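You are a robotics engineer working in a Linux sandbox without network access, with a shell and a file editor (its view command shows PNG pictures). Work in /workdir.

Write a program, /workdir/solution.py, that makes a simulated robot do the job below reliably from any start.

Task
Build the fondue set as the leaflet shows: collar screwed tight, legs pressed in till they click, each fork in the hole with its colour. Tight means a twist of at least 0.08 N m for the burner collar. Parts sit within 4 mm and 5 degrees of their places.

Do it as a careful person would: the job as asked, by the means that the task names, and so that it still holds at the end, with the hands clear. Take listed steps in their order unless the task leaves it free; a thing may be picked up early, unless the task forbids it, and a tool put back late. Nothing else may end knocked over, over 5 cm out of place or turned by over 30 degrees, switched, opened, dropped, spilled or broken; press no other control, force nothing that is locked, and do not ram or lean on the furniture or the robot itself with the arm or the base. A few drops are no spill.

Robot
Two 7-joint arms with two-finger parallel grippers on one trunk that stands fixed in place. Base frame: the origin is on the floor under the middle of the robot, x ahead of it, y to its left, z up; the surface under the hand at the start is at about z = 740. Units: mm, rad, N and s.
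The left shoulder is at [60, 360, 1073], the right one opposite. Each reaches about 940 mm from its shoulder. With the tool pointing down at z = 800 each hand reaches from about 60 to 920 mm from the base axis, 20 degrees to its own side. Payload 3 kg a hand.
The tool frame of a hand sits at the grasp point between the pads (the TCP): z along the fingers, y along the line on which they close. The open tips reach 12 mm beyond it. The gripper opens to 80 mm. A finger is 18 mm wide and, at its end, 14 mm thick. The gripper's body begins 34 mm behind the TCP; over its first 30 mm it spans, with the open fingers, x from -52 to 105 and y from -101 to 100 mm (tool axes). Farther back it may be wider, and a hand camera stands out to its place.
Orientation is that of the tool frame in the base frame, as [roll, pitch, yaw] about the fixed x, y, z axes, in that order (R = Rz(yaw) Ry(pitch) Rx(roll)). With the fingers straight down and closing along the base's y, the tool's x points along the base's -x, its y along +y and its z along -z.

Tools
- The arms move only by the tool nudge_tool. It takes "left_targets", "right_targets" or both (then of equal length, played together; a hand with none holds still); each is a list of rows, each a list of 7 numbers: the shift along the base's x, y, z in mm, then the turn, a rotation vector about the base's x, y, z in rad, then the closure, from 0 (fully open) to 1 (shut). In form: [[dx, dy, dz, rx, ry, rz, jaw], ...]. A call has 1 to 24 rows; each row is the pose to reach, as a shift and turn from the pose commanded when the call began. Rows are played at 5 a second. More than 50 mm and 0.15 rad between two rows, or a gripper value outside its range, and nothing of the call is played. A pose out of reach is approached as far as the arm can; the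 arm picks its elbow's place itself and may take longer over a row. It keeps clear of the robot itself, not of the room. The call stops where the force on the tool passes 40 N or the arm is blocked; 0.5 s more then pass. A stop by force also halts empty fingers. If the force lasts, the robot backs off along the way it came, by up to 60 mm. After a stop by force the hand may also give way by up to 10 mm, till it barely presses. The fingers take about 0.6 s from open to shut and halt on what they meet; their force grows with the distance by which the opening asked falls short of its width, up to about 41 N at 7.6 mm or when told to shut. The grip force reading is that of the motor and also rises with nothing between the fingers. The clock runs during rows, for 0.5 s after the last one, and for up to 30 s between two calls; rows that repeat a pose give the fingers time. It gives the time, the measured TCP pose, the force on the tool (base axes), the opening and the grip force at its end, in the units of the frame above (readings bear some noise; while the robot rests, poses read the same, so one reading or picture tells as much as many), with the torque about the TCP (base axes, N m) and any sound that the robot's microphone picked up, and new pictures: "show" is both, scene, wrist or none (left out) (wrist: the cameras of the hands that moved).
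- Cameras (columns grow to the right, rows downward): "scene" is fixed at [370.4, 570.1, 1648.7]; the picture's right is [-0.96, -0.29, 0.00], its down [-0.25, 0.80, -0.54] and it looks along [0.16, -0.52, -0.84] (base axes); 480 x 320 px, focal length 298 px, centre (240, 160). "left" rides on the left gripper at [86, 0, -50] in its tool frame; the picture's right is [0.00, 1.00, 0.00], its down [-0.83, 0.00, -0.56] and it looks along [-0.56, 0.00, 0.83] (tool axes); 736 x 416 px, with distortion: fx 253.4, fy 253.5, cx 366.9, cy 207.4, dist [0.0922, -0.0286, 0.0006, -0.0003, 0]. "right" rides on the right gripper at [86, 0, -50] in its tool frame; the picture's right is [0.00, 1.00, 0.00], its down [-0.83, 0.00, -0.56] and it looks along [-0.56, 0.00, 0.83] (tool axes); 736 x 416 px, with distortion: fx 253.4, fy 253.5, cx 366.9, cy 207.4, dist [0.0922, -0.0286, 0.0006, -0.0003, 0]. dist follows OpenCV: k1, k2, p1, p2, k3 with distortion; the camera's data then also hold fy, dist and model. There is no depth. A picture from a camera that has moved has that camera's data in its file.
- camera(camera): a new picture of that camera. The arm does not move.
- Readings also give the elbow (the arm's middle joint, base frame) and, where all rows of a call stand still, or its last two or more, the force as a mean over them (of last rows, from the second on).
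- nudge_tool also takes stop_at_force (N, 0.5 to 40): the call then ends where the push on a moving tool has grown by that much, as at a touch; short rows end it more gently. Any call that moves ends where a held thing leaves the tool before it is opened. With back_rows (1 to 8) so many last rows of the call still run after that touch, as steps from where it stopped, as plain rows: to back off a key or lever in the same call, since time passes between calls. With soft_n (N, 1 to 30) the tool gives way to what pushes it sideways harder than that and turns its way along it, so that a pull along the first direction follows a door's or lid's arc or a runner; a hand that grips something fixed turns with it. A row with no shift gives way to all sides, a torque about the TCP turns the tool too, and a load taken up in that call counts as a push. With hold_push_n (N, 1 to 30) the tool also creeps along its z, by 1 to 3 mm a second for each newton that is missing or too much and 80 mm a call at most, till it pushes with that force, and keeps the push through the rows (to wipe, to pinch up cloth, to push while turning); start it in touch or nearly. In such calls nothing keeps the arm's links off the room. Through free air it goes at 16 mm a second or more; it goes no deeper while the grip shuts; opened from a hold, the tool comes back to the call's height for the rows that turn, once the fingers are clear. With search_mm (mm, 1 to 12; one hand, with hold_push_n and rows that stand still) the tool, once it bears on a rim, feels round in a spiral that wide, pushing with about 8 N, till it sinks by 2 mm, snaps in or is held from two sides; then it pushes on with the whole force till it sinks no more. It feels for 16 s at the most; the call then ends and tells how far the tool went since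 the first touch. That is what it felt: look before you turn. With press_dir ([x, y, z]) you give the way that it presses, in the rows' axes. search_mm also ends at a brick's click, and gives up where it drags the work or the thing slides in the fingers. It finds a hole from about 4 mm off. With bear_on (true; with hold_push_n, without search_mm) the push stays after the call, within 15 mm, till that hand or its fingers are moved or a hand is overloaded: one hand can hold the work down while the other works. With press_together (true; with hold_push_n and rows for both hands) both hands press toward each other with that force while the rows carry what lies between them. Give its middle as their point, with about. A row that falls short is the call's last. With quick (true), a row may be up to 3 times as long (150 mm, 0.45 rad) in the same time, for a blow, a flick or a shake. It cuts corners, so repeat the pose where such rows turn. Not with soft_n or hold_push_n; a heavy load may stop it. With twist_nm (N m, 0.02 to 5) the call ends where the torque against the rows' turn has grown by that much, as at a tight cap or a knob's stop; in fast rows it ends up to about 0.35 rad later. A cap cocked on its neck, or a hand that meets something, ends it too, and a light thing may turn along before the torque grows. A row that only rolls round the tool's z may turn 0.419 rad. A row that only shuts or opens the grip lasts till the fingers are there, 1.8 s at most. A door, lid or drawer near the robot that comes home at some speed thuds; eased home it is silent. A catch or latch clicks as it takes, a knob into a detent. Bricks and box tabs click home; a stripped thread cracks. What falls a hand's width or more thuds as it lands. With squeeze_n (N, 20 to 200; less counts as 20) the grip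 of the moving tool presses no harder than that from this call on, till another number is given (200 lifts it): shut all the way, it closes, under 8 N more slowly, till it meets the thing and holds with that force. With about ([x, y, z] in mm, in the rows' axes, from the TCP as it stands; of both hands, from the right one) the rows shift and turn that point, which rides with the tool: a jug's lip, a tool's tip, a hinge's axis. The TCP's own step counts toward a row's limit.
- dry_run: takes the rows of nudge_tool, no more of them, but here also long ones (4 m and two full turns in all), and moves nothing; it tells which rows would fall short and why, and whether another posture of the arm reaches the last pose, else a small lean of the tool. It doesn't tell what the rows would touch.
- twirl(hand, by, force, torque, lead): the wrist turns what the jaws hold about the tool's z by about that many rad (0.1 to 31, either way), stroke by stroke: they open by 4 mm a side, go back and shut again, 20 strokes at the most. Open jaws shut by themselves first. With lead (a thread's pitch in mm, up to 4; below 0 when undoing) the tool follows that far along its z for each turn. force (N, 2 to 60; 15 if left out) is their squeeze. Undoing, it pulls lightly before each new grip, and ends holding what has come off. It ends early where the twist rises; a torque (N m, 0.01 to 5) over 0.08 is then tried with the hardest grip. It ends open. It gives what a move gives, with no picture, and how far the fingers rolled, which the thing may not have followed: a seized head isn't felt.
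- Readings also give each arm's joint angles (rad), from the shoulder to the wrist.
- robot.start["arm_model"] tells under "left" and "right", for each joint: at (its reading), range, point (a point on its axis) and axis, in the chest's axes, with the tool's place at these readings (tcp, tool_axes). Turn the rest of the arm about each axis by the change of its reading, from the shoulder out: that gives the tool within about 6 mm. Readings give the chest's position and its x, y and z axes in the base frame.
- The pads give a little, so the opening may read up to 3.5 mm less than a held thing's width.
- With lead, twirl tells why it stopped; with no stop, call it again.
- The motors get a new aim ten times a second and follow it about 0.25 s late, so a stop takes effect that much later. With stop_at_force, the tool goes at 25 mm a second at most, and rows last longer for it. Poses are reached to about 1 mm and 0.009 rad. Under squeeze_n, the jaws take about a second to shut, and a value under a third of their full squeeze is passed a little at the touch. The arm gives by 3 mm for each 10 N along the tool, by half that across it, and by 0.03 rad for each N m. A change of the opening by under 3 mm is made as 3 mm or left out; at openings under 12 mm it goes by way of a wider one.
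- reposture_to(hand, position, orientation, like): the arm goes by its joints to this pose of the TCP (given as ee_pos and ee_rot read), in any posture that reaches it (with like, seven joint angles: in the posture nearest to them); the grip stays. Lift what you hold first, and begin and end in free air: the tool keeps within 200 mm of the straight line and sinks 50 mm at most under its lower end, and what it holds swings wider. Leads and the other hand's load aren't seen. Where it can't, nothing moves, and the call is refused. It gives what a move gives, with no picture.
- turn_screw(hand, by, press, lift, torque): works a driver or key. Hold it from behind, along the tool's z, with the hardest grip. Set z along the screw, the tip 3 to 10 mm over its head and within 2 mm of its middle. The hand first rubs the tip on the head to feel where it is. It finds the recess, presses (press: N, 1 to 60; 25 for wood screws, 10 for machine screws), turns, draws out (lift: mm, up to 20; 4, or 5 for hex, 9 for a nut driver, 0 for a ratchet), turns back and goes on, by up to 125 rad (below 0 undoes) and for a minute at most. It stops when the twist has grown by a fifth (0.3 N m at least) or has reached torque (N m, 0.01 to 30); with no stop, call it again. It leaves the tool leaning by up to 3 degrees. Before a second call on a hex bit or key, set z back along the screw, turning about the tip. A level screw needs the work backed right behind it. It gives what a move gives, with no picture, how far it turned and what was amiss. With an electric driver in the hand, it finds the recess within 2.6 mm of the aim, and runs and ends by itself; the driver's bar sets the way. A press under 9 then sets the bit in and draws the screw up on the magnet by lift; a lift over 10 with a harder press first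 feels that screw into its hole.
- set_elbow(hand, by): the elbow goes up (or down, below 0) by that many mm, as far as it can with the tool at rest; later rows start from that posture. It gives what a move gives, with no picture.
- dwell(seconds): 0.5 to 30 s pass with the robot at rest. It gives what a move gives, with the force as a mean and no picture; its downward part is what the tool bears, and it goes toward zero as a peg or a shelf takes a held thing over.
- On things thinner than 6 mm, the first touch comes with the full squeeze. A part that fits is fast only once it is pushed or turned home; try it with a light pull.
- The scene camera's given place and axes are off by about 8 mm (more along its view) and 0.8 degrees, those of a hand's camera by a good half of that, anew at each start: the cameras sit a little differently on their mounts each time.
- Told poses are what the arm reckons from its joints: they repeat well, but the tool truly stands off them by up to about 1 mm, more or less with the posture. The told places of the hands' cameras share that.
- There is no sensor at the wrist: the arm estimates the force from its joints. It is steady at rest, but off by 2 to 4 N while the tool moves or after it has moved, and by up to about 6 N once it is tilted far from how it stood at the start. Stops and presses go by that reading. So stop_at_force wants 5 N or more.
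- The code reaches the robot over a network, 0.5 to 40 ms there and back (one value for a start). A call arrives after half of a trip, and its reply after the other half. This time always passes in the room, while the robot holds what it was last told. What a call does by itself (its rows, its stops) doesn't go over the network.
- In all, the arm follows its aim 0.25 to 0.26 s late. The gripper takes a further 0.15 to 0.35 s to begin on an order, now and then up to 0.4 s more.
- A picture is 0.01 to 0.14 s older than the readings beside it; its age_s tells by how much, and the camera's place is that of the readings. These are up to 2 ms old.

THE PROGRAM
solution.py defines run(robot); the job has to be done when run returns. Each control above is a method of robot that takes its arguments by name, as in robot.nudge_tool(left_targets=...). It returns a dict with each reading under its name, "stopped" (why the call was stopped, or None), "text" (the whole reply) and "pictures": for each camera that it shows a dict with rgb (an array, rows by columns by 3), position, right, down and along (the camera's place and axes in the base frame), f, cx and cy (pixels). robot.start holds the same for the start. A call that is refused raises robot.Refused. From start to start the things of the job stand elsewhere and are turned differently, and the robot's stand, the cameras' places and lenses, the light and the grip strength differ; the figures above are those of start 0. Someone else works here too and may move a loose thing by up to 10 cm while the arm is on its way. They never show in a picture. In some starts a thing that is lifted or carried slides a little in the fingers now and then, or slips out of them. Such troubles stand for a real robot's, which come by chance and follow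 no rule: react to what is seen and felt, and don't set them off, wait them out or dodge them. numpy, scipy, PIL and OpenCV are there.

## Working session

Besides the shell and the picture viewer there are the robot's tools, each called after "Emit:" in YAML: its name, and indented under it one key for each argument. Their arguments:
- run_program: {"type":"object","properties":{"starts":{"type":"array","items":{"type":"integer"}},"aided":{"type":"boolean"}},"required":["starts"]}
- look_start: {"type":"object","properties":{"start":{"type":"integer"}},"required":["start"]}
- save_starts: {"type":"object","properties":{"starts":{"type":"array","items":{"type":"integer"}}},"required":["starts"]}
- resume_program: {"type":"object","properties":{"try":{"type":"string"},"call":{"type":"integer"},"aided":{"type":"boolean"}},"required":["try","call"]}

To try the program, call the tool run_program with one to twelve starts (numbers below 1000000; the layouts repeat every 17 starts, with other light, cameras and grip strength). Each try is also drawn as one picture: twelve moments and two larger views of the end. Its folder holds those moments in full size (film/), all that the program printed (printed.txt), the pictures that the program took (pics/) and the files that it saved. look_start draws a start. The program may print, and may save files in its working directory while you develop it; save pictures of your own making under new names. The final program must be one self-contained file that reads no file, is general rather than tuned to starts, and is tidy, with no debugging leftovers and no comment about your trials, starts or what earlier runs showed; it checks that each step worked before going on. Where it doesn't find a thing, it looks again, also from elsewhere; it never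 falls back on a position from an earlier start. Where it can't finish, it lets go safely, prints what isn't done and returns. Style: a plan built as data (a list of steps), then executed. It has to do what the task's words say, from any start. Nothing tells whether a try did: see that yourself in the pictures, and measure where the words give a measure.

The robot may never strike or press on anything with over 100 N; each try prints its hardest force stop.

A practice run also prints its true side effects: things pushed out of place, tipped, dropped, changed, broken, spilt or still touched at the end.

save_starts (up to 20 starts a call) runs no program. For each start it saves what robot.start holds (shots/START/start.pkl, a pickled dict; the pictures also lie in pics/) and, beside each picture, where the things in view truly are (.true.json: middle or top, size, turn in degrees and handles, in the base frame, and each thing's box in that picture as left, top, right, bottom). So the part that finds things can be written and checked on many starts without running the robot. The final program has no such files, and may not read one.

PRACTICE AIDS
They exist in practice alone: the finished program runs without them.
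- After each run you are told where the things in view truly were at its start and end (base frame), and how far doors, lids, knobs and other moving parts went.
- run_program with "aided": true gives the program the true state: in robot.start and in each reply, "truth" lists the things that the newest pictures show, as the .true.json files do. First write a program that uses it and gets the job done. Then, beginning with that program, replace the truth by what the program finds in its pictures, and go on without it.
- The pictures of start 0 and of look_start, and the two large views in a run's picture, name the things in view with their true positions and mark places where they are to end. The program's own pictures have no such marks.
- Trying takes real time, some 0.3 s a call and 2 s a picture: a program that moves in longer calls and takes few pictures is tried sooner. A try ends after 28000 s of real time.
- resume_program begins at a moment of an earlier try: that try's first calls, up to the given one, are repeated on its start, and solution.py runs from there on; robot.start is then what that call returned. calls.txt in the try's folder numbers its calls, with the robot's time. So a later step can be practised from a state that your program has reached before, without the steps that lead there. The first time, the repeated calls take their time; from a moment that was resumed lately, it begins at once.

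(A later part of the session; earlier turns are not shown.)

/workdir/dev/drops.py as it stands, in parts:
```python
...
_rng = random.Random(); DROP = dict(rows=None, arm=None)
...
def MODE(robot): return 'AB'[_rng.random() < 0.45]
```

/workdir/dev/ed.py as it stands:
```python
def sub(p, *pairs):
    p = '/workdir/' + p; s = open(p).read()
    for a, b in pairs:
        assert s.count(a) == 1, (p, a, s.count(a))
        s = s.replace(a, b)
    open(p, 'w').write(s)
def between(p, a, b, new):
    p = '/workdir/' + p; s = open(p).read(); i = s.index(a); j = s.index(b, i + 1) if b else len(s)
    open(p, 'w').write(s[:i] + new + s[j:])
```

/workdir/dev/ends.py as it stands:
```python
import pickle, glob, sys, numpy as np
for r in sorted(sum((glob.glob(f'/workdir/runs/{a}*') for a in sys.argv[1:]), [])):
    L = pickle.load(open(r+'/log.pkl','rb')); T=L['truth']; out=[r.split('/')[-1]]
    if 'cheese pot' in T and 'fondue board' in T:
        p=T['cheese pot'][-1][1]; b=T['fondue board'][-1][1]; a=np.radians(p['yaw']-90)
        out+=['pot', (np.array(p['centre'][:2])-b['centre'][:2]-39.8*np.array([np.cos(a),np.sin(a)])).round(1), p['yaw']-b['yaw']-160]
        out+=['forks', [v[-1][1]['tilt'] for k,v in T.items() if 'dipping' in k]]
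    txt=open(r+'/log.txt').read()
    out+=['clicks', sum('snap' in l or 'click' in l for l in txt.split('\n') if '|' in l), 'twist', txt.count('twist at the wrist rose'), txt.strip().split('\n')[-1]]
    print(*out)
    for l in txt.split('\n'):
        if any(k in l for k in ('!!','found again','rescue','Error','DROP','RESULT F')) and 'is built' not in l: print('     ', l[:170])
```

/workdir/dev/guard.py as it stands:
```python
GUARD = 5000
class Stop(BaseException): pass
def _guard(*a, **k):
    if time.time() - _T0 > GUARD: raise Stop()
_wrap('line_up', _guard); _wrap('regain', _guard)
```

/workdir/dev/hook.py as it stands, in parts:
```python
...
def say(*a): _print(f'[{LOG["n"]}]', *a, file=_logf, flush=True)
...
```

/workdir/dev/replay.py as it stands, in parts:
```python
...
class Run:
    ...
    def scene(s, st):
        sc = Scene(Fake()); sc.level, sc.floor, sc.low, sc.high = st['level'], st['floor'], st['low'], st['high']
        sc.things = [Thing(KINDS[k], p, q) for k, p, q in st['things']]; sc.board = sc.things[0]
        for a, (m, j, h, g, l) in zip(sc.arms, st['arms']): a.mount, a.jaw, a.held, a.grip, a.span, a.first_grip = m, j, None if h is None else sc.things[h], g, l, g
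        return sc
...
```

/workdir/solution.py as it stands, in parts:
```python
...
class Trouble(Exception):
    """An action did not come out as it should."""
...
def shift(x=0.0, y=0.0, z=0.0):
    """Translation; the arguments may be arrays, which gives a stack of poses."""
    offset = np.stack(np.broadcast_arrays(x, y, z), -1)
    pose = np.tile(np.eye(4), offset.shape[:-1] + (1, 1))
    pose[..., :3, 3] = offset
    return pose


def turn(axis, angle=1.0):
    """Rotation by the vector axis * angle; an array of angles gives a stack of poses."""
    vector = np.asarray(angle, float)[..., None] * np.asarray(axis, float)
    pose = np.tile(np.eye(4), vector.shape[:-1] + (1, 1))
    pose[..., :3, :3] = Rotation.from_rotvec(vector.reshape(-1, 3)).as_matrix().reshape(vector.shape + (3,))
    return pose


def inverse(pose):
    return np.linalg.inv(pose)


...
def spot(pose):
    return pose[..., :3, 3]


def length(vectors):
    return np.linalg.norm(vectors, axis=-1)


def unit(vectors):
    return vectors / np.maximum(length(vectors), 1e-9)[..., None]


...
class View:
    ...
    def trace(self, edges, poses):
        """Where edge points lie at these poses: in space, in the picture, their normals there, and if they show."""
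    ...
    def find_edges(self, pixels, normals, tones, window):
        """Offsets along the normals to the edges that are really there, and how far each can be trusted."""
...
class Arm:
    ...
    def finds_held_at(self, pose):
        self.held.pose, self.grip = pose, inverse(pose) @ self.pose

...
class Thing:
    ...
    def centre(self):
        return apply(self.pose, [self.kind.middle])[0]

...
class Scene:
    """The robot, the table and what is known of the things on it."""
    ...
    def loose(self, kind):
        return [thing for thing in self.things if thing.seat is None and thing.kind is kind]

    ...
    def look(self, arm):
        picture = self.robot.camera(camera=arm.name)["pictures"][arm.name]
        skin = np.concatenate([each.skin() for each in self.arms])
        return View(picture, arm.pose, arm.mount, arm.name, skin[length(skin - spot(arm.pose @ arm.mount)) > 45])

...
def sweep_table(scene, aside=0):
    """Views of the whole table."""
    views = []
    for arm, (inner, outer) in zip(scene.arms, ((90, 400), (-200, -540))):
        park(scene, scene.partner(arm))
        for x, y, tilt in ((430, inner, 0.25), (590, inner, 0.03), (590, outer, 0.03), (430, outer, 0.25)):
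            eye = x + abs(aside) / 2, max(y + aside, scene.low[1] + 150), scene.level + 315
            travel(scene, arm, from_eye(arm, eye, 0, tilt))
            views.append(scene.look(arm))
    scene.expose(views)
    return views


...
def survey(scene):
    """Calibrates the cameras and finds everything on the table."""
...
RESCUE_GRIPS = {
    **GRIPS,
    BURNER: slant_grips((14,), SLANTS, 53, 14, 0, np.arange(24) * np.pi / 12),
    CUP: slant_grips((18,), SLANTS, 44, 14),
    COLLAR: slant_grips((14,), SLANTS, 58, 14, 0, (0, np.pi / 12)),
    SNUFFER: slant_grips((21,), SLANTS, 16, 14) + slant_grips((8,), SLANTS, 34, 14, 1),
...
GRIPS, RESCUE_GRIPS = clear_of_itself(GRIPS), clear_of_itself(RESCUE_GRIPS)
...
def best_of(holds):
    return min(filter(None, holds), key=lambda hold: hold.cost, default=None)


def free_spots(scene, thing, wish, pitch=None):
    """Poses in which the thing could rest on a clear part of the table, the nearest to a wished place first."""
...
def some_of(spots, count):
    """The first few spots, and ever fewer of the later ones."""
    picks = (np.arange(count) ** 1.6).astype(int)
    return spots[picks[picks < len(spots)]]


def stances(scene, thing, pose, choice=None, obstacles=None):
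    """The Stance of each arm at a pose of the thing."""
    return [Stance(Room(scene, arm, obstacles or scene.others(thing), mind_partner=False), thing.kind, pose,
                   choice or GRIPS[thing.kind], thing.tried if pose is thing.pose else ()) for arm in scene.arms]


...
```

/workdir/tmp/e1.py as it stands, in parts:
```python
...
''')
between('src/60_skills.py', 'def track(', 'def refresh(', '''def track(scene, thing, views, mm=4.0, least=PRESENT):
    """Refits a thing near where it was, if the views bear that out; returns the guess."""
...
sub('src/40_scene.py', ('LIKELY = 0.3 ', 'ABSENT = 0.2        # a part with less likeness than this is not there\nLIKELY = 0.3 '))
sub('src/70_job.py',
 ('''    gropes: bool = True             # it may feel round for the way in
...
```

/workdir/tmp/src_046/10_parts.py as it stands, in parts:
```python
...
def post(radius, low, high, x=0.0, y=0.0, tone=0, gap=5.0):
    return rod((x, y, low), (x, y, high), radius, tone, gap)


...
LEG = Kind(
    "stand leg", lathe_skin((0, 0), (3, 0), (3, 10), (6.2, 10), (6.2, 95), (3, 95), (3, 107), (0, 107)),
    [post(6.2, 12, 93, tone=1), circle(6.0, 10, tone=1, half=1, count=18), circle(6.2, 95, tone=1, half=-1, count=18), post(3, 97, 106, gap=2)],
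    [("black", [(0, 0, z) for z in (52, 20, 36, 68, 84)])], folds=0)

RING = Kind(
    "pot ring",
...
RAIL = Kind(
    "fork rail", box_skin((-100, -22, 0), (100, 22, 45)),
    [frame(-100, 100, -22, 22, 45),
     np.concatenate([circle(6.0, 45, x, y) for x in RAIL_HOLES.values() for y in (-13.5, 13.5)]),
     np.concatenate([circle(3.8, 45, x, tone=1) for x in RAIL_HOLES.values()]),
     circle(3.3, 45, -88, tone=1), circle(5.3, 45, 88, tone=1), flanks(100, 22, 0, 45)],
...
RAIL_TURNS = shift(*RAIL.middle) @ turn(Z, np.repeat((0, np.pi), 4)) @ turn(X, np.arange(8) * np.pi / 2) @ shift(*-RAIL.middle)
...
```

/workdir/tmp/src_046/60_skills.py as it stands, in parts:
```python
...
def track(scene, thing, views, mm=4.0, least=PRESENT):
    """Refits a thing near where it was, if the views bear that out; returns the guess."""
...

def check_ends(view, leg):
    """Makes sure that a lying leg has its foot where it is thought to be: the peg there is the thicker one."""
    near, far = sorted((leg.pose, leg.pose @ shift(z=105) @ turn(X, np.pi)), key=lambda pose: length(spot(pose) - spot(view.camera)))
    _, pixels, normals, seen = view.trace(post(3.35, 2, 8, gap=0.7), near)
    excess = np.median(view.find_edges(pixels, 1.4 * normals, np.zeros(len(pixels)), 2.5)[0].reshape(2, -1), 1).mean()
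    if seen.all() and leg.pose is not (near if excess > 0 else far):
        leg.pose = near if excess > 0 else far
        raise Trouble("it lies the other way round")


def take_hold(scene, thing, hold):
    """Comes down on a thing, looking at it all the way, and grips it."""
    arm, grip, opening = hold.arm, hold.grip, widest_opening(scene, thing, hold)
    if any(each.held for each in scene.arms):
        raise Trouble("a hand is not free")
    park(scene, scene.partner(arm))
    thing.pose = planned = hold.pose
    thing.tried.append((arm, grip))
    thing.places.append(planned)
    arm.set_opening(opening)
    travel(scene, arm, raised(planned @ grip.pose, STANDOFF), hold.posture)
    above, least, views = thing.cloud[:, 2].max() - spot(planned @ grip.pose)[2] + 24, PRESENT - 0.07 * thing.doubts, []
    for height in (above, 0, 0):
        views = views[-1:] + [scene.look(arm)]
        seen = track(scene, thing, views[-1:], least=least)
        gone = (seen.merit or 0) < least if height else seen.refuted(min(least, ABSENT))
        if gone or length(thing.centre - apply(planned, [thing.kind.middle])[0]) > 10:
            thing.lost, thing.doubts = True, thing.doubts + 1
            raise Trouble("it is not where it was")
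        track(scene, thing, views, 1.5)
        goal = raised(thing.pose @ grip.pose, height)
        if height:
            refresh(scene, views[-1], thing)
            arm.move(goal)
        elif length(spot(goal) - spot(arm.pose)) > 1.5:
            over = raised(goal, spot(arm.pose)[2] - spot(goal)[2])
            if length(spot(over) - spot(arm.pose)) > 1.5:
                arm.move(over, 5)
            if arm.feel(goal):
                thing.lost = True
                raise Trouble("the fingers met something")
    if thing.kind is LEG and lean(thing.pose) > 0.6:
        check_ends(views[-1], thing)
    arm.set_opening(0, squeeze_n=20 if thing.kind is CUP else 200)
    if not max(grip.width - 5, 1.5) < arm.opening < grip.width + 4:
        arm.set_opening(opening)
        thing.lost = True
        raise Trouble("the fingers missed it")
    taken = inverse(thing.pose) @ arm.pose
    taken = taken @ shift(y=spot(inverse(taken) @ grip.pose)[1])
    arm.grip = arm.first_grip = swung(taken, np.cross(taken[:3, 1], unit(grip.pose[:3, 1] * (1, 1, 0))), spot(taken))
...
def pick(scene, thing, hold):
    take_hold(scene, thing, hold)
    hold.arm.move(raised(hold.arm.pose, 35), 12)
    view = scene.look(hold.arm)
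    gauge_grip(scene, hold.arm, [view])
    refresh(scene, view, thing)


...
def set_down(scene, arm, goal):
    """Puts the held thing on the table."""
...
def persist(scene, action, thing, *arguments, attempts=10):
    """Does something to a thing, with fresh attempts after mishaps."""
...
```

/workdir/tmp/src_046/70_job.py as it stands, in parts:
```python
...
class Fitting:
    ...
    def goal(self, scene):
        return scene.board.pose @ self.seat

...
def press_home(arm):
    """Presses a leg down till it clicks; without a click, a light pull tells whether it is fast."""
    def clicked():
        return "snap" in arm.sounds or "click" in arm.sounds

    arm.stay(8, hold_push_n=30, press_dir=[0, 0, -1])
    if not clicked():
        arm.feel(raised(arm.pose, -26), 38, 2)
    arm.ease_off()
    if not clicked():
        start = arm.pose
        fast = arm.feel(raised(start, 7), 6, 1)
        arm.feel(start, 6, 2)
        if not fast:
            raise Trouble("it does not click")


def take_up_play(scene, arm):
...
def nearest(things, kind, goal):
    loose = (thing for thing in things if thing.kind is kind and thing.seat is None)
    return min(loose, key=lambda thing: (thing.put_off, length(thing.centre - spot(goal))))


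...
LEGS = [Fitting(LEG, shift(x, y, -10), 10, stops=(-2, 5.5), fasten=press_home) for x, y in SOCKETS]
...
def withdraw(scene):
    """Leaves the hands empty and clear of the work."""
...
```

```bash
cd /workdir/dev; python3 - <<'E'
from ed import *
between('src/60_skills.py', 'def check_ends(', 'def take_hold(', '''def check_ends(views, leg):
    """Makes sure that a lying leg has its foot where it is thought to be: the peg there is the thicker one."""
    ends, votes = (leg.pose, leg.pose @ END_FOR_END), 0
    for view in views:
        near = min(ends, key=lambda pose: length(spot(pose) - spot(view.camera)))
        _, pixels, normals, seen = view.trace(post(3.35, 2, 8, gap=0.7), near)
        excess = np.median(view.find_edges(pixels, 1.4 * normals, np.zeros(len(pixels)), 2.5)[0].reshape(2, -1), 1).mean()
        side_on = 1 - (near[:3, 2] @ unit(spot(near) - spot(view.camera))) ** 2
        votes += seen.all() * side_on * (excess if near is ends[0] else -excess)
    if votes < 0:
        leg.pose = ends[1]
        raise Trouble("it lies the other way round")


''')
sub('src/60_skills.py', ("        views = views[-1:] + [scene.look(arm)]\n        seen", "        views.append(scene.look(arm))\n        seen"),
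    ("        track(scene, thing, views, 1.5)\n", "        track(scene, thing, views[-2:], 1.5)\n"), ("check_ends(views[-1], thing)", "check_ends(views, thing)"))
sub('src/10_parts.py', ('''84)])], folds=0)
''', '''84)])], folds=0)
END_FOR_END = shift(z=105) @ turn(X, np.pi)
'''))
sub('src/70_job.py', ('''        if not fast:
            raise''', '''        if not fast:
            if max(map(lean, arm.held.places)) > 0.6:       # it was picked up lying, so it is upside down now
                arm.finds_held_at(arm.held.pose @ END_FOR_END)
            raise'''))
E
cat > x_flip.py <<'E'
def topple_rail(sc):
    th = sc.loose(RAIL)[0]; choice = RESCUE_GRIPS[RAIL]; k = _rng.choice((1, 2, 3)); wish = (th.centre + (sc.low[0] + 180, 0, 0)) / 2
    picks = stances(sc, th, th.pose, choice); goals = some_of(free_spots(sc, th, wish, 0) @ RAIL_TURNS[k], 12); G = [stances(sc, th, g, choice) for g in goals]
    for pose in [p for a, b in zip(some_of(free_spots(sc, th, wish, np.pi / 2), 25), some_of(free_spots(sc, th, wish, -np.pi / 2), 25)) for p in (a, b)]:
        S = stances(sc, th, pose, choice); hold = best_of(map(cheapest, picks, S))
        if not hold: continue
        nxt = next(((h, g) for g, s in zip(goals, G) if (h := best_of(map(cheapest, S, s)))), None)
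        if nxt: pick(sc, th, hold); set_down(sc, hold.arm, pose); pick(sc, th, nxt[0]); set_down(sc, nxt[0].arm, nxt[1]); break
    else: return say('!! no toppling plan')
    say('!! TOPPLED rail', k, th.centre.round(), th.pose[:3, 2]); th.pose = th.pose @ inverse(RAIL_TURNS[k]); th.lost = True; th.places = []
_dev = dev_run
def dev_run(robot):
    global MODE, check_ends
    mode = 'BC'[_rng.random() < 0.35]
    if mode == 'B': MODE = lambda r: 'B'; return _dev(robot)
    say('!! MODE C'); sc = Scene(robot); survey(sc)
    f = _rng.choice(LEGS); th = nearest(sc.things, LEG, f.goal(sc))
    for pose in some_of(free_spots(sc, th, th.centre), 60):
        hold = best_of(map(cheapest, stances(sc, th, th.pose), stances(sc, th, pose)))
        if hold: pick(sc, th, hold); set_down(sc, hold.arm, pose); break
    th.pose = th.pose @ END_FOR_END; real = check_ends
    def once(*a):
        global check_ends; check_ends = real
    check_ends = once
    try: persist(sc, put_in, th, f, attempts=6); say('RESULT ok leg')
    except Trouble as e: say('RESULT FAILED leg', e)
    withdraw(sc)
E
cd ..; dev/build.sh dev/hook.py dev/guard.py dev/g27.py dev/drops.py dev/x_flip.py; cat dev/g27.py; sed -i 's/> 2100/> 1500/' solution.py; df -h /workdir | tail -1
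```

```text
2489 solution.py
GUARD = 2700
/dev/vda        252G  5.0G   77G   7% /
```

Emit:
run_program:
  starts: [152,153,154,155,156,157,158,159]
  aided: true

```text
start 152: the program ran to its end; ended at 1068 s after 474 calls; force stops 0; side effects: none; picture: runs/047_start152/film.png
truly, at the start (base frame, mm): fondue board middle [641.0, -102.0, 761.0], turned -90.0 degrees; burner bowl middle [517.0, -335.0, 753.0], turned -92.0 degrees; fuel cup middle [660.0, -485.0, 756.0], turned 76.0 degrees; snuffer middle [490.0, -220.0, 753.0], turned 19.0 degrees; pot ring middle [508.0, -474.0, 748.0], turned 86.0 degrees; cheese pot middle [905.0, -448.0, 778.0], turned 61.0 degrees; fork rail middle [831.0, 306.0, 762.0], turned -164.0 degrees; red dipping fork middle [586.0, 254.0, 760.0], turned -97.0 degrees; yellow dipping fork middle [599.0, 355.0, 760.0], turned -97.0 degrees; green dipping fork middle [578.0, 186.0, 760.0], turned -97.0 degrees; blue dipping fork middle [595.0, 321.0, 760.0], turned -97.0 degrees; white dipping fork middle [582.0, 220.0, 760.0], turned -97.0 degrees; purple dipping fork middle [591.0, 287.0, 760.0], turned -97.0 degrees; pickle bowl middle [817.0, -48.0, 761.0], turned -65.0 degrees; pickle bowl middle [832.0, 116.0, 761.0], turned -69.0 degrees; pickle bowl middle [844.0, -262.0, 761.0], turned -51.0 degrees
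truly, at the end (base frame, mm): fondue board middle [641.0, -102.0, 761.0], turned -90.0 degrees; burner bowl middle [517.0, -335.0, 753.0], turned -92.0 degrees; fuel cup middle [660.0, -485.0, 756.0], turned 76.0 degrees; snuffer middle [490.0, -220.0, 753.0], turned 19.0 degrees; pot ring middle [508.0, -474.0, 748.0], turned 86.0 degrees; cheese pot middle [905.0, -448.0, 778.0], turned 61.0 degrees; fork rail middle [640.0, 43.0, 788.0], turned -90.0 degrees; red dipping fork middle [587.0, 255.0, 760.0], turned -97.0 degrees; yellow dipping fork middle [599.0, 356.0, 760.0], turned -98.0 degrees; green dipping fork middle [578.0, 187.0, 760.0], turned -97.0 degrees; blue dipping fork middle [650.0, 46.0, 874.0], turned 160.0 degrees; white dipping fork middle [675.0, 47.0, 873.0], turned 113.0 degrees; purple dipping fork middle [699.0, 47.0, 873.0], turned 113.0 degrees; pickle bowl middle [817.0, -48.0, 761.0], turned -65.0 degrees; pickle bowl middle [832.0, 116.0, 761.0], turned -69.0 degrees; pickle bowl middle [844.0, -262.0, 761.0], turned -51.0 degrees

start 153: the program ran to its end; ended at 659 s after 343 calls; force stops 1, the hardest at 43 N; side effects: none; picture: runs/047_start153/film.png
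truly, at the start (base frame, mm): fondue board middle [667.0, -30.0, 761.0], turned -89.0 degrees; burner bowl middle [495.0, -261.0, 753.0], turned -99.0 degrees; fuel cup middle [461.0, -187.0, 756.0], turned -175.0 degrees; snuffer middle [471.0, -9.0, 753.0], turned -75.0 degrees; pot ring middle [518.0, -458.0, 748.0], turned -22.0 degrees; cheese pot middle [766.0, -388.0, 778.0], turned 90.0 degrees; fork rail middle [745.0, 340.0, 762.0], turned -177.0 degrees; red dipping fork middle [531.0, 318.0, 760.0], turned -95.0 degrees; yellow dipping fork middle [540.0, 420.0, 760.0], turned -95.0 degrees; green dipping fork middle [526.0, 250.0, 760.0], turned -95.0 degrees; blue dipping fork middle [537.0, 386.0, 760.0], turned -95.0 degrees; white dipping fork middle [529.0, 284.0, 760.0], turned -95.0 degrees; purple dipping fork middle [534.0, 352.0, 760.0], turned -95.0 degrees; pickle bowl middle [826.0, 214.0, 761.0], turned -136.0 degrees; pickle bowl middle [846.0, 87.0, 761.0], turned 131.0 degrees; pickle bowl middle [839.0, -168.0, 761.0], turned -43.0 degrees
truly, at the end (base frame, mm): fondue board middle [668.0, -30.0, 761.0], turned -89.0 degrees; burner bowl middle [495.0, -261.0, 753.0], turned -99.0 degrees; fuel cup middle [461.0, -187.0, 756.0], turned -175.0 degrees; snuffer middle [471.0, -9.0, 753.0], turned -75.0 degrees; pot ring middle [518.0, -458.0, 748.0], turned -22.0 degrees; cheese pot middle [766.0, -388.0, 778.0], turned 90.0 degrees; fork rail middle [745.0, 340.0, 762.0], turned -177.0 degrees; red dipping fork middle [531.0, 318.0, 760.0], turned -95.0 degrees; yellow dipping fork middle [540.0, 420.0, 760.0], turned -95.0 degrees; green dipping fork middle [526.0, 250.0, 760.0], turned -95.0 degrees; blue dipping fork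 middle [537.0, 386.0, 760.0], turned -95.0 degrees; white dipping fork middle [529.0, 284.0, 760.0], turned -95.0 degrees; purple dipping fork middle [534.0, 352.0, 760.0], turned -95.0 degrees; pickle bowl middle [826.0, 214.0, 761.0], turned -136.0 degrees; pickle bowl middle [846.0, 87.0, 761.0], turned 131.0 degrees; pickle bowl middle [839.0, -168.0, 761.0], turned -43.0 degrees

start 154: the program ran to its end; ended at 1015 s after 525 calls; force stops 0; side effects: none; picture: runs/047_start154/film.png
truly, at the start (base frame, mm): fondue board middle [560.0, 10.0, 761.0], turned -90.0 degrees; burner bowl middle [411.0, -242.0, 753.0], turned -80.0 degrees; fuel cup middle [361.0, -126.0, 756.0], turned -82.0 degrees; snuffer middle [373.0, 27.0, 753.0], turned -90.0 degrees; pot ring middle [412.0, -409.0, 748.0], turned -53.0 degrees; cheese pot middle [668.0, -433.0, 778.0], turned -36.0 degrees; fork rail middle [821.0, 232.0, 762.0], turned 84.0 degrees; red dipping fork middle [576.0, 340.0, 760.0], turned -98.0 degrees; yellow dipping fork middle [590.0, 441.0, 760.0], turned -98.0 degrees; green dipping fork middle [567.0, 273.0, 760.0], turned -98.0 degrees; blue dipping fork middle [585.0, 408.0, 760.0], turned -98.0 degrees; white dipping fork middle [572.0, 306.0, 760.0], turned -98.0 degrees; purple dipping fork middle [581.0, 374.0, 760.0], turned -98.0 degrees; pickle bowl middle [748.0, 79.0, 761.0], turned -125.0 degrees; pickle bowl middle [705.0, -245.0, 761.0], turned -5.0 degrees; pickle bowl middle [738.0, -23.0, 761.0], turned -87.0 degrees
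truly, at the end (base frame, mm): fondue board middle [560.0, 10.0, 761.0], turned -90.0 degrees; burner bowl middle [411.0, -242.0, 753.0], turned -80.0 degrees; fuel cup middle [361.0, -126.0, 756.0], turned -82.0 degrees; snuffer middle [373.0, 27.0, 753.0], turned -90.0 degrees; pot ring middle [412.0, -409.0, 748.0], turned -53.0 degrees; cheese pot middle [668.0, -433.0, 778.0], turned -36.0 degrees; fork rail middle [559.0, 155.0, 788.0], turned -90.0 degrees; red dipping fork middle [576.0, 341.0, 760.0], turned -98.0 degrees; yellow dipping fork middle [517.0, 158.0, 874.0], turned 109.0 degrees; green dipping fork middle [541.0, 160.0, 873.0], turned 112.0 degrees; blue dipping fork middle [569.0, 158.0, 874.0], turned 113.0 degrees; white dipping fork middle [594.0, 159.0, 873.0], turned 112.0 degrees; purple dipping fork middle [621.0, 158.0, 873.0], turned 113.0 degrees; pickle bowl middle [748.0, 79.0, 761.0], turned -125.0 degrees; pickle bowl middle [705.0, -245.0, 761.0], turned -5.0 degrees; pickle bowl middle [738.0, -23.0, 761.0], turned -87.0 degrees

start 155: the program ran to its end; ended at 963 s after 425 calls; force stops 0; side effects: none; picture: runs/047_start155/film.png
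truly, at the start (base frame, mm): fondue board middle [661.0, 8.0, 761.0], turned -90.0 degrees; burner bowl middle [548.0, -281.0, 753.0], turned -157.0 degrees; fuel cup middle [499.0, -167.0, 756.0], turned -59.0 degrees; snuffer middle [495.0, 20.0, 753.0], turned -3.0 degrees; pot ring middle [593.0, -466.0, 748.0], turned -11.0 degrees; cheese pot middle [836.0, -392.0, 778.0], turned -13.0 degrees; fork rail middle [929.0, 359.0, 762.0], turned 62.0 degrees; red dipping fork middle [640.0, 364.0, 760.0], turned -106.0 degrees; yellow dipping fork middle [669.0, 462.0, 760.0], turned -106.0 degrees; green dipping fork middle [621.0, 298.0, 760.0], turned -106.0 degrees; blue dipping fork middle [659.0, 429.0, 760.0], turned -106.0 degrees; white dipping fork middle [631.0, 331.0, 760.0], turned -106.0 degrees; purple dipping fork middle [650.0, 396.0, 760.0], turned -106.0 degrees; pickle bowl middle [834.0, 131.0, 761.0], turned -152.0 degrees; pickle bowl middle [833.0, 21.0, 761.0], turned -35.0 degrees; pickle bowl middle [842.0, -182.0, 761.0], turned -7.0 degrees
truly, at the end (base frame, mm): fondue board middle [661.0, 8.0, 761.0], turned -90.0 degrees; burner bowl middle [548.0, -281.0, 753.0], turned -157.0 degrees; fuel cup middle [499.0, -167.0, 756.0], turned -59.0 degrees; snuffer middle [495.0, 20.0, 753.0], turned -3.0 degrees; pot ring middle [593.0, -466.0, 748.0], turned -11.0 degrees; cheese pot middle [836.0, -392.0, 778.0], turned -13.0 degrees; fork rail middle [661.0, 154.0, 788.0], turned -90.0 degrees; red dipping fork middle [641.0, 365.0, 760.0], turned -106.0 degrees; yellow dipping fork middle [669.0, 463.0, 760.0], turned -107.0 degrees; green dipping fork middle [622.0, 300.0, 760.0], turned -106.0 degrees; blue dipping fork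 middle [660.0, 430.0, 760.0], turned -107.0 degrees; white dipping fork middle [695.0, 157.0, 873.0], turned 113.0 degrees; purple dipping fork middle [722.0, 157.0, 873.0], turned 113.0 degrees; pickle bowl middle [834.0, 131.0, 761.0], turned -152.0 degrees; pickle bowl middle [833.0, 21.0, 761.0], turned -35.0 degrees; pickle bowl middle [842.0, -182.0, 761.0], turned -7.0 degrees

start 156: the program ran to its end; ended at 1055 s after 478 calls; force stops 0; side effects: none; picture: runs/047_start156/film.png
truly, at the start (base frame, mm): fondue board middle [663.0, -200.0, 761.0], turned -90.0 degrees; burner bowl middle [531.0, -456.0, 753.0], turned -78.0 degrees; fuel cup middle [487.0, -364.0, 756.0], turned -55.0 degrees; snuffer middle [748.0, -416.0, 753.0], turned -142.0 degrees; pot ring middle [541.0, -661.0, 748.0], turned 57.0 degrees; cheese pot middle [793.0, -640.0, 778.0], turned 86.0 degrees; fork rail middle [873.0, 186.0, 762.0], turned -47.0 degrees; red dipping fork middle [643.0, 142.0, 760.0], turned -86.0 degrees; yellow dipping fork middle [635.0, 244.0, 760.0], turned -86.0 degrees; green dipping fork middle [649.0, 74.0, 760.0], turned -86.0 degrees; blue dipping fork middle [638.0, 210.0, 760.0], turned -86.0 degrees; white dipping fork middle [646.0, 108.0, 760.0], turned -86.0 degrees; purple dipping fork middle [640.0, 176.0, 760.0], turned -86.0 degrees; pickle bowl middle [802.0, 37.0, 761.0], turned 82.0 degrees; pickle bowl middle [827.0, -101.0, 761.0], turned 13.0 degrees; pickle bowl middle [862.0, -233.0, 761.0], turned 179.0 degrees
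truly, at the end (base frame, mm): fondue board middle [663.0, -200.0, 761.0], turned -90.0 degrees; burner bowl middle [531.0, -456.0, 753.0], turned -78.0 degrees; fuel cup middle [487.0, -364.0, 756.0], turned -55.0 degrees; snuffer middle [748.0, -416.0, 753.0], turned -142.0 degrees; pot ring middle [541.0, -661.0, 748.0], turned 57.0 degrees; cheese pot middle [793.0, -640.0, 778.0], turned 86.0 degrees; fork rail middle [662.0, -55.0, 788.0], turned -90.0 degrees; red dipping fork middle [643.0, 143.0, 760.0], turned -86.0 degrees; yellow dipping fork middle [635.0, 245.0, 760.0], turned -86.0 degrees; green dipping fork middle [649.0, 76.0, 760.0], turned -86.0 degrees; blue dipping fork middle [638.0, 211.0, 760.0], turned -86.0 degrees; white dipping fork middle [698.0, -52.0, 874.0], turned 112.0 degrees; purple dipping fork middle [723.0, -52.0, 873.0], turned 113.0 degrees; pickle bowl middle [802.0, 37.0, 761.0], turned 82.0 degrees; pickle bowl middle [827.0, -101.0, 761.0], turned 13.0 degrees; pickle bowl middle [862.0, -233.0, 761.0], turned 179.0 degrees

start 157: the program ran to its end; ended at 1017 s after 404 calls; force stops 0; side effects: none; picture: runs/047_start157/film.png
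truly, at the start (base frame, mm): fondue board middle [656.0, -109.0, 761.0], turned -90.0 degrees; burner bowl middle [507.0, -365.0, 753.0], turned -79.0 degrees; fuel cup middle [481.0, -256.0, 756.0], turned -70.0 degrees; snuffer middle [484.0, -105.0, 753.0], turned -103.0 degrees; pot ring middle [530.0, -524.0, 748.0], turned -100.0 degrees; cheese pot middle [751.0, -487.0, 778.0], turned -154.0 degrees; fork rail middle [848.0, 82.0, 762.0], turned 177.0 degrees; red dipping fork middle [564.0, 272.0, 760.0], turned -66.0 degrees; yellow dipping fork middle [521.0, 365.0, 760.0], turned -66.0 degrees; green dipping fork middle [592.0, 210.0, 760.0], turned -66.0 degrees; blue dipping fork middle [535.0, 334.0, 760.0], turned -66.0 degrees; white dipping fork middle [578.0, 241.0, 760.0], turned -66.0 degrees; purple dipping fork middle [550.0, 303.0, 760.0], turned -66.0 degrees; pickle bowl middle [829.0, 242.0, 761.0], turned 94.0 degrees; pickle bowl middle [831.0, -124.0, 761.0], turned -128.0 degrees; pickle bowl middle [826.0, -241.0, 761.0], turned 39.0 degrees
truly, at the end (base frame, mm): fondue board middle [656.0, -109.0, 761.0], turned -90.0 degrees; burner bowl middle [507.0, -365.0, 753.0], turned -79.0 degrees; fuel cup middle [481.0, -256.0, 756.0], turned -70.0 degrees; snuffer middle [484.0, -105.0, 753.0], turned -103.0 degrees; pot ring middle [530.0, -524.0, 748.0], turned -100.0 degrees; cheese pot middle [751.0, -487.0, 778.0], turned -154.0 degrees; fork rail middle [656.0, 36.0, 788.0], turned -90.0 degrees; red dipping fork middle [564.0, 272.0, 760.0], turned -66.0 degrees; green dipping fork middle [592.0, 211.0, 760.0], turned -66.0 degrees; white dipping fork middle [578.0, 241.0, 760.0], turned -66.0 degrees; purple dipping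 fork middle [717.0, 39.0, 873.0], turned 113.0 degrees; pickle bowl middle [829.0, 242.0, 761.0], turned 94.0 degrees; pickle bowl middle [831.0, -124.0, 761.0], turned -128.0 degrees; pickle bowl middle [826.0, -241.0, 761.0], turned 39.0 degrees; burner collar middle [482.0, -177.0, 752.0], turned -93.0 degrees

start 158: the program ran to its end; ended at 1233 s after 448 calls; force stops 0; side effects: none; picture: runs/047_start158/film.png
truly, at the start (base frame, mm): fondue board middle [651.0, 9.0, 761.0], turned -92.0 degrees; burner bowl middle [648.0, -239.0, 753.0], turned -107.0 degrees; fuel cup middle [462.0, -169.0, 756.0], turned -83.0 degrees; snuffer middle [433.0, 100.0, 753.0], turned 148.0 degrees; pot ring middle [593.0, -445.0, 748.0], turned -108.0 degrees; cheese pot middle [865.0, -365.0, 778.0], turned -110.0 degrees; fork rail middle [835.0, 236.0, 762.0], turned 91.0 degrees; red dipping fork middle [612.0, 358.0, 760.0], turned -87.0 degrees; yellow dipping fork middle [607.0, 460.0, 760.0], turned -87.0 degrees; green dipping fork middle [616.0, 290.0, 760.0], turned -87.0 degrees; blue dipping fork middle [609.0, 426.0, 760.0], turned -87.0 degrees; white dipping fork middle [614.0, 324.0, 760.0], turned -87.0 degrees; purple dipping fork middle [610.0, 392.0, 760.0], turned -87.0 degrees; pickle bowl middle [827.0, 364.0, 761.0], turned 103.0 degrees; pickle bowl middle [830.0, 120.0, 761.0], turned 107.0 degrees; pickle bowl middle [838.0, -44.0, 761.0], turned -147.0 degrees
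truly, at the end (base frame, mm): fondue board middle [651.0, 9.0, 761.0], turned -92.0 degrees; burner bowl middle [648.0, -239.0, 753.0], turned -107.0 degrees; fuel cup middle [462.0, -169.0, 756.0], turned -83.0 degrees; snuffer middle [433.0, 100.0, 753.0], turned 148.0 degrees; pot ring middle [593.0, -445.0, 748.0], turned -108.0 degrees; cheese pot middle [865.0, -365.0, 778.0], turned -110.0 degrees; fork rail middle [655.0, 155.0, 788.0], turned -92.0 degrees; red dipping fork middle [612.0, 358.0, 760.0], turned -87.0 degrees; yellow dipping fork middle [607.0, 460.0, 760.0], turned -87.0 degrees; green dipping fork middle [616.0, 290.0, 760.0], turned -87.0 degrees; blue dipping fork middle [609.0, 426.0, 760.0], turned -87.0 degrees; white dipping fork middle [614.0, 324.0, 760.0], turned -87.0 degrees; purple dipping fork middle [610.0, 392.0, 760.0], turned -87.0 degrees; pickle bowl middle [827.0, 364.0, 761.0], turned 103.0 degrees; pickle bowl middle [830.0, 120.0, 761.0], turned 107.0 degrees; pickle bowl middle [838.0, -44.0, 761.0], turned -147.0 degrees

start 159: the program ran to its end; ended at 1246 s after 570 calls; force stops 0; side effects: none; picture: runs/047_start159/film.png
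truly, at the start (base frame, mm): fondue board middle [663.0, -64.0, 761.0], turned -87.0 degrees; burner bowl middle [574.0, -306.0, 753.0], turned -76.0 degrees; fuel cup middle [469.0, -331.0, 756.0], turned -115.0 degrees; snuffer middle [472.0, -62.0, 753.0], turned 93.0 degrees; pot ring middle [500.0, -497.0, 748.0], turned 41.0 degrees; cheese pot middle [810.0, -462.0, 778.0], turned -148.0 degrees; fork rail middle [855.0, 255.0, 762.0], turned -78.0 degrees; red dipping fork middle [598.0, 222.0, 760.0], turned -86.0 degrees; yellow dipping fork middle [591.0, 324.0, 760.0], turned -86.0 degrees; green dipping fork middle [603.0, 154.0, 760.0], turned -86.0 degrees; blue dipping fork middle [594.0, 290.0, 760.0], turned -86.0 degrees; white dipping fork middle [601.0, 188.0, 760.0], turned -86.0 degrees; purple dipping fork middle [596.0, 256.0, 760.0], turned -86.0 degrees; pickle bowl middle [858.0, -6.0, 761.0], turned -55.0 degrees; pickle bowl middle [842.0, 123.0, 761.0], turned -64.0 degrees; pickle bowl middle [831.0, -246.0, 761.0], turned -75.0 degrees
truly, at the end (base frame, mm): fondue board middle [663.0, -64.0, 761.0], turned -86.0 degrees; burner bowl middle [574.0, -306.0, 753.0], turned -76.0 degrees; fuel cup middle [469.0, -331.0, 756.0], turned -115.0 degrees; snuffer middle [472.0, -62.0, 753.0], turned 93.0 degrees; pot ring middle [500.0, -497.0, 748.0], turned 41.0 degrees; cheese pot middle [810.0, -462.0, 778.0], turned -148.0 degrees; fork rail middle [653.0, 82.0, 788.0], turned -86.0 degrees; red dipping fork middle [785.0, 279.0, 746.0], turned 180.0 degrees; yellow dipping fork middle [592.0, 325.0, 760.0], turned -87.0 degrees; green dipping fork middle [603.0, 155.0, 760.0], turned -87.0 degrees; blue dipping fork middle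 [658.0, 86.0, 873.0], turned 116.0 degrees; white dipping fork middle [608.0, 420.0, 746.0], turned 90.0 degrees; purple dipping fork middle [712.0, 91.0, 873.0], turned 113.0 degrees; pickle bowl middle [858.0, -6.0, 761.0], turned -55.0 degrees; pickle bowl middle [842.0, 123.0, 761.0], turned -64.0 degrees; pickle bowl middle [831.0, -246.0, 761.0], turned -75.0 degrees
```

```bash
cd /workdir; python3 dev/ends.py 047 | cut -c1-170
```

```text
047_start152 pot [ 229.2 -326.7] -9.0 forks [90, 90, 90, 2, 3, 4] clicks 0 twist 0 [474] END rss=330 t=1068 real=1648
      [74] !! MODE B
      [103] !! toppling failed it is not where it was
      [176]   found again fork rail [750.7 175.4 839.9] lean 90 board [110. 277.  74.] (0.8, [750.0, 175.0, 840.0], 90)
      [176]   rescue fork rail
      [214]   found again fork rail [784.8 210.  762.4] lean 0 board [144. 312.  -3.] (0.4, [785.0, 210.0, 762.0], 0)
      [311] DROP white fork at [489. 232. 805.]
      [312] !! Mishap with the white fork: it slipped out of the fingers.
      [325]   found again white fork [583.  220.  759.1] lean 89 board [-58. 323.  -7.] (0.9, [583.0, 220.0, 760.0], 90)
      [403] DROP blue fork at [553. 332. 804.]
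      [404] !! Mishap with the blue fork: it slipped out of the fingers.
      [421]   found again blue fork [595.7 322.2 759.5] lean 89 board [-45. 425.  -6.] (0.9, [595.0, 322.0, 760.0], 90)
047_start153 pot [  58.2 -358. ] 19.0 forks [90, 90, 90, 90, 90, 90] clicks 0 twist 0 [343] END rss=323 t=659 real=903
      [0] !! MODE C
      [130] !! Mishap with the stand leg: it lies the other way round.
      [131]   rescue stand leg
      [162]   found again stand leg [ 613.6 -315.2  746.6] lean 90 board [ -60. -283.  -19.] None
      [174] !! Mishap with the stand leg: it lies the other way round.
      [175]   rescue stand leg
      [211]   found again stand leg [ 648.3 -247.7  746.8] lean 90 board [ -24. -217.  -19.] None
      [216] !! Mishap with the stand leg: it is not where it was.
      [233]   found again stand leg [ 645.1 -327.4  746.7] lean 90 board [ -29. -296.  -19.] None
      [233]   rescue stand leg
      [267]   found again stand leg [ 648.9 -245.8  746.7] lean 90 board [ -23. -215.  -19.] None
      [290] !! Mishap with the stand leg: it needs a better grip.
      [319] !! Mishap with the stand leg: it does not click.
      [319]   rescue stand leg
      [333] !! Mishap with the stand leg: it cannot be put there as it lies in the fingers.
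      [333] RESULT FAILED leg it cannot be put there as it lies in the fingers
047_start154 pot [ 131.4 -410.8] -106.0 forks [90, 2, 3, 2, 3, 2] clicks 0 twist 0 [525] END rss=356 t=1015 real=1543
      [62] !! MODE B
      [97] !! toppling failed it is not where it was
      [117]   found again fork rail [759.8 210.  840.2] lean 90 board [199. 202.  75.] (0.8, [759.0, 210.0, 840.0], 90)
      [117]   rescue fork rail
      [135] !! Mishap with the fork rail: it slipped out of the fingers.
      [148]   found again fork rail [790.5 291.1 762.6] lean 0 board [229. 283.  -3.] (0.8, [791.0, 291.0, 762.0], 0)
      [324] DROP blue fork at [543. 414. 804.]
      [325] !! Mishap with the blue fork: it slipped out of the fingers.
      [342]   found again blue fork [585.6 408.  760. ] lean 90 board [ 24. 398.  -6.] (0.6, [585.0, 408.0, 760.0], 90)
047_start155 pot [ 184.  -361.2] -83.0 forks [90, 90, 90, 90, 2, 2] clicks 0 twist 0 [425] END rss=325 t=963 real=1519
      [60] !! MODE B
      [89] !! toppling failed it is not where it was
      [146]   found again fork rail [785.  244.3 840.5] lean 90 board [123. 236.  75.] (0.6, [785.0, 244.0, 840.0], 90)
      [146]   rescue fork rail
      [155] !! Mishap with the fork rail: it is not where it was.
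      [175]   found again fork rail [784.6 244.7 840.6] lean 90 board [122. 237.  75.] (0.9, [785.0, 244.0, 840.0], 90)
      [175]   rescue fork rail
      [213]   found again fork rail [784.9 524.5 763. ] lean 0 board [121. 517.  -3.] (1.2, [785.0, 524.0, 762.0], 0)
      [250] DROP purple fork at [558. 424. 805.]
      [251] !! Mishap with the purple fork: it slipped out of the fingers.
      [270]   found again purple fork [650.1 396.6 760.3] lean 90 board [-11. 388.  -7.] (0.7, [650.0, 396.0, 760.0], 90)
      [342] DROP white fork at [589. 344. 805.]
      [343] !! Mishap with the white fork: it slipped out of the fingers.
      [357]   found again white fork [631.6 331.7 759.9] lean 90 board [-29. 323.  -7.] (0.8, [632.0, 331.0, 760.0], 90)
047_start156 pot [  90.3 -437.2] 16.0 forks [90, 90, 90, 90, 2, 3] clicks 0 twist 0 [478] END rss=402 t=1055 real=1612
      [88] !! MODE B
      [134] !! TOPPLED rail 1 [785. 315. 764.] [0.5  0.87 0.  ]
      [148]   found again fork rail [785.2 315.8 764.1] lean 88 board [122. 516.  -2.] (2.2, [785.0, 315.0, 762.0], 90)
      [148]   rescue fork rail
      [225]   found again fork rail [785.2 316.3 841. ] lean 90 board [122. 516.  75.] (1.1, [785.0, 316.0, 840.0], 90)
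      [225]   rescue fork rail
      [273]   found again fork rail [784.6 314.6 763.5] lean 0 board [121. 514.  -3.] (1.7, [784.0, 315.0, 762.0], 0)
      [393] DROP white fork at [551. 101. 806.]
      [394] !! Mishap with the white fork: it slipped out of the fingers.
      [407]   found again white fork [644.9 108.1 759.5] lean 90 board [-19. 308.  -6.] (1.0, [644.0, 108.0, 760.0], 90)
047_start157 pot [ 112.4 -413.8] -224.0 forks [90, 90, 90, 90, 90, 2] clicks 0 twist 0 [404] END rss=325 t=1017 real=1546
      [61] !! MODE B
      [100] !! toppling failed it is not where it was
      [121]   found again fork rail [714.  136.4 840.4] lean 90 board [ 57. 246.  75.] (0.6, [714.0, 136.0, 840.0], 90)
      [121]   rescue fork rail
      [127] !! Mishap with the fork rail: it is not where it was.
      [147]   found again fork rail [714.  136.1 840.4] lean 90 board [ 57. 246.  75.] (0.4, [714.0, 136.0, 840.0], 90)
      [147]   rescue fork rail
      [154] !! Mishap with the fork rail: it is not where it was.
      [174]   found again fork rail [713.8 136.3 840.4] lean 90 board [ 56. 246.  75.] (0.5, [714.0, 136.0, 840.0], 90)
      [174]   rescue fork rail
      [181] !! Mishap with the fork rail: it is not where it was.
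      [201]   found again fork rail [713.9 136.3 840.4] lean 90 board [ 56. 246.  75.] (0.5, [714.0, 136.0, 840.0], 90)
      [201]   rescue fork rail
      [215] !! Mishap with the fork rail: it is not where it was.
      [242]   found again fork rail [714.  136.1 840.4] lean 90 board [ 57. 246.  75.] (0.4, [714.0, 136.0, 840.0], 90)
      [242]   rescue fork rail
      [249] !! Mishap with the fork rail: it is not where it was.
      [268]   found again fork rail [713.9 136.1 840.4] lean 90 board [ 56. 246.  75.] (0.4, [714.0, 136.0, 840.0], 90)
      [268]   rescue fork rail
      [313]   found again fork rail [750.8 139.6 762.8] lean 0 board [ 93. 250.  -3.] (0.9, [751.0, 140.0, 762.0], 0)
047_start158 pot [ 251.4 -387.6] -178.0 forks [90, 90, 90, 90, 90, 90] clicks 0 twist 0 [448] END rss=327 t=1233 real=1976
      [62] !! MODE B
      [117] !! TOPPLED rail 3 [785. 525. 762.] [ 0.5   0.87 -0.  ]
      [132]   found again fork rail [785.2 525.  762.8] lean 180 board [119. 520.  -2.] (0.9, [785.0, 525.0, 762.0], 90)
      [132]   rescue fork rail
      [209]   found again fork rail [784.8 246.4 839.9] lean 90 board [127. 241.  75.] (0.6, [785.0, 247.0, 840.0], 90)
      [209]   rescue fork rail
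      [213] !! Mishap with the fork rail: it is not where it was.
      [231]   found again fork rail [784.8 246.7 839.9] lean 90 board [127. 241.  75.] (0.4, [785.0, 247.0, 840.0], 90)
      [231]   rescue fork rail
      [236] !! Mishap with the fork rail: it is not where it was.
      [293]   found again fork rail [784.6 246.7 839.9] lean 90 board [127. 241.  75.] (0.5, [785.0, 247.0, 840.0], 90)
      [293]   rescue fork rail
      [300] !! Mishap with the fork rail: it is not where it was.
      [323]   found again fork rail [784.7 246.4 839.9] lean 90 board [127. 241.  75.] (0.7, [785.0, 247.0, 840.0], 90)
      [323]   rescue fork rail
      [371]   found again fork rail [785.2 245.3 839.9] lean 90 board [127. 240.  75.] (1.0, [786.0, 246.0, 840.0], 90)
      [371]   rescue fork rail
      [416]   found again fork rail [784.8 244.9 762.3] lean 0 board [127. 240.  -3.] (0.4, [785.0, 245.0, 762.0], 0)
047_start159 pot [ 168.1 -431.8] -222.0 forks [90, 90, 90, 5, 90, 4] clicks 0 twist 0 [570] END rss=333 t=1246 real=1836
      [69] !! MODE B
      [117] !! TOPPLED rail 1 [785. 315. 762.] [ 1. -0.  0.]
      [132]   found again fork rail [785.2 314.8 762.5] lean 90 board [145. 370.  -3.] (0.6, [785.0, 315.0, 762.0], 90)
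      [132]   rescue fork rail
      [173]   found again fork rail [786.  210.2 839.8] lean 90 board [139. 266.  74.] (1.0, [787.0, 210.0, 840.0], 90)
      [173]   rescue fork rail
      [208]   found again fork rail [784.5 315.1 762.3] lean 0 board [144. 370.  -3.] (0.6, [785.0, 315.0, 762.0], 0)
      [274]   rescue white fork
      [274]   rescue red fork
      [285] DROP red fork at [576. 221. 803.]
      [286] !! Mishap with the white fork: it slipped out of the fingers.
      [298]   found again red fork [597.4 221.4 760.1] lean 90 board [-47. 288.  -6.] (0.7, [598.0, 221.0, 760.0], 90)
      [298]   rescue white fork
      [298]   rescue red fork
      [331]   found again red fork [784.9 279.7 745.5] lean 90 board [144. 335. -20.] (0.9, [785.0, 279.0, 746.0], 90)
      [331]   rescue white fork
      [331]   rescue green fork
      [331] !! Mishap with the white fork: no hand can take it.
      [331] RESULT FAILED white fork no hand can take it
      [402]   rescue green fork
      [402]   rescue white fork
      [402]   rescue stand leg
      [409] !! Mishap with the green fork: it is not where it was.
      [425]   found again stand leg [498.2  99.6 800.9] lean 0 board [-154.  173.   35.] None
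      [425]   rescue green fork
      [425]   rescue white fork
      [425]   rescue stand leg
      [438] DROP stand leg at [494. 106. 863.]
      [439] !! Mishap with the green fork: it slipped out of the fingers.
      [457]   found again stand leg [498.7  99.5 802.2] lean 1 board [-153.  173.   36.] None
      [457]   rescue green fork
      [457]   rescue white fork
      [457]   rescue stand leg
      [493]   found again stand leg [718.9 247.5 746.3] lean 90 board [ 76. 307. -19.] None
      [493]   rescue green fork
      [493]   rescue white fork
      [507] DROP white fork at [503. 183. 803.]
      [508] !! Mishap with the green fork: it slipped out of the fingers.
      [526]   found again white fork [600.8 189.1 759.1] lean 90 board [-46. 256.  -7.] (0.9, [601.0, 189.0, 760.0], 90)
      [526]   rescue green fork
      [526]   rescue white fork
      [567]   found again white fork [606.6 420.4 745.6] lean 90 board [-26. 486. -20.] (1.5, [608.0, 420.0, 746.0], 90)
      [567]   rescue green fork
      [567] !! Mishap with the green fork: no hand can take it.
      [567] RESULT FAILED green fork no hand can take it
```

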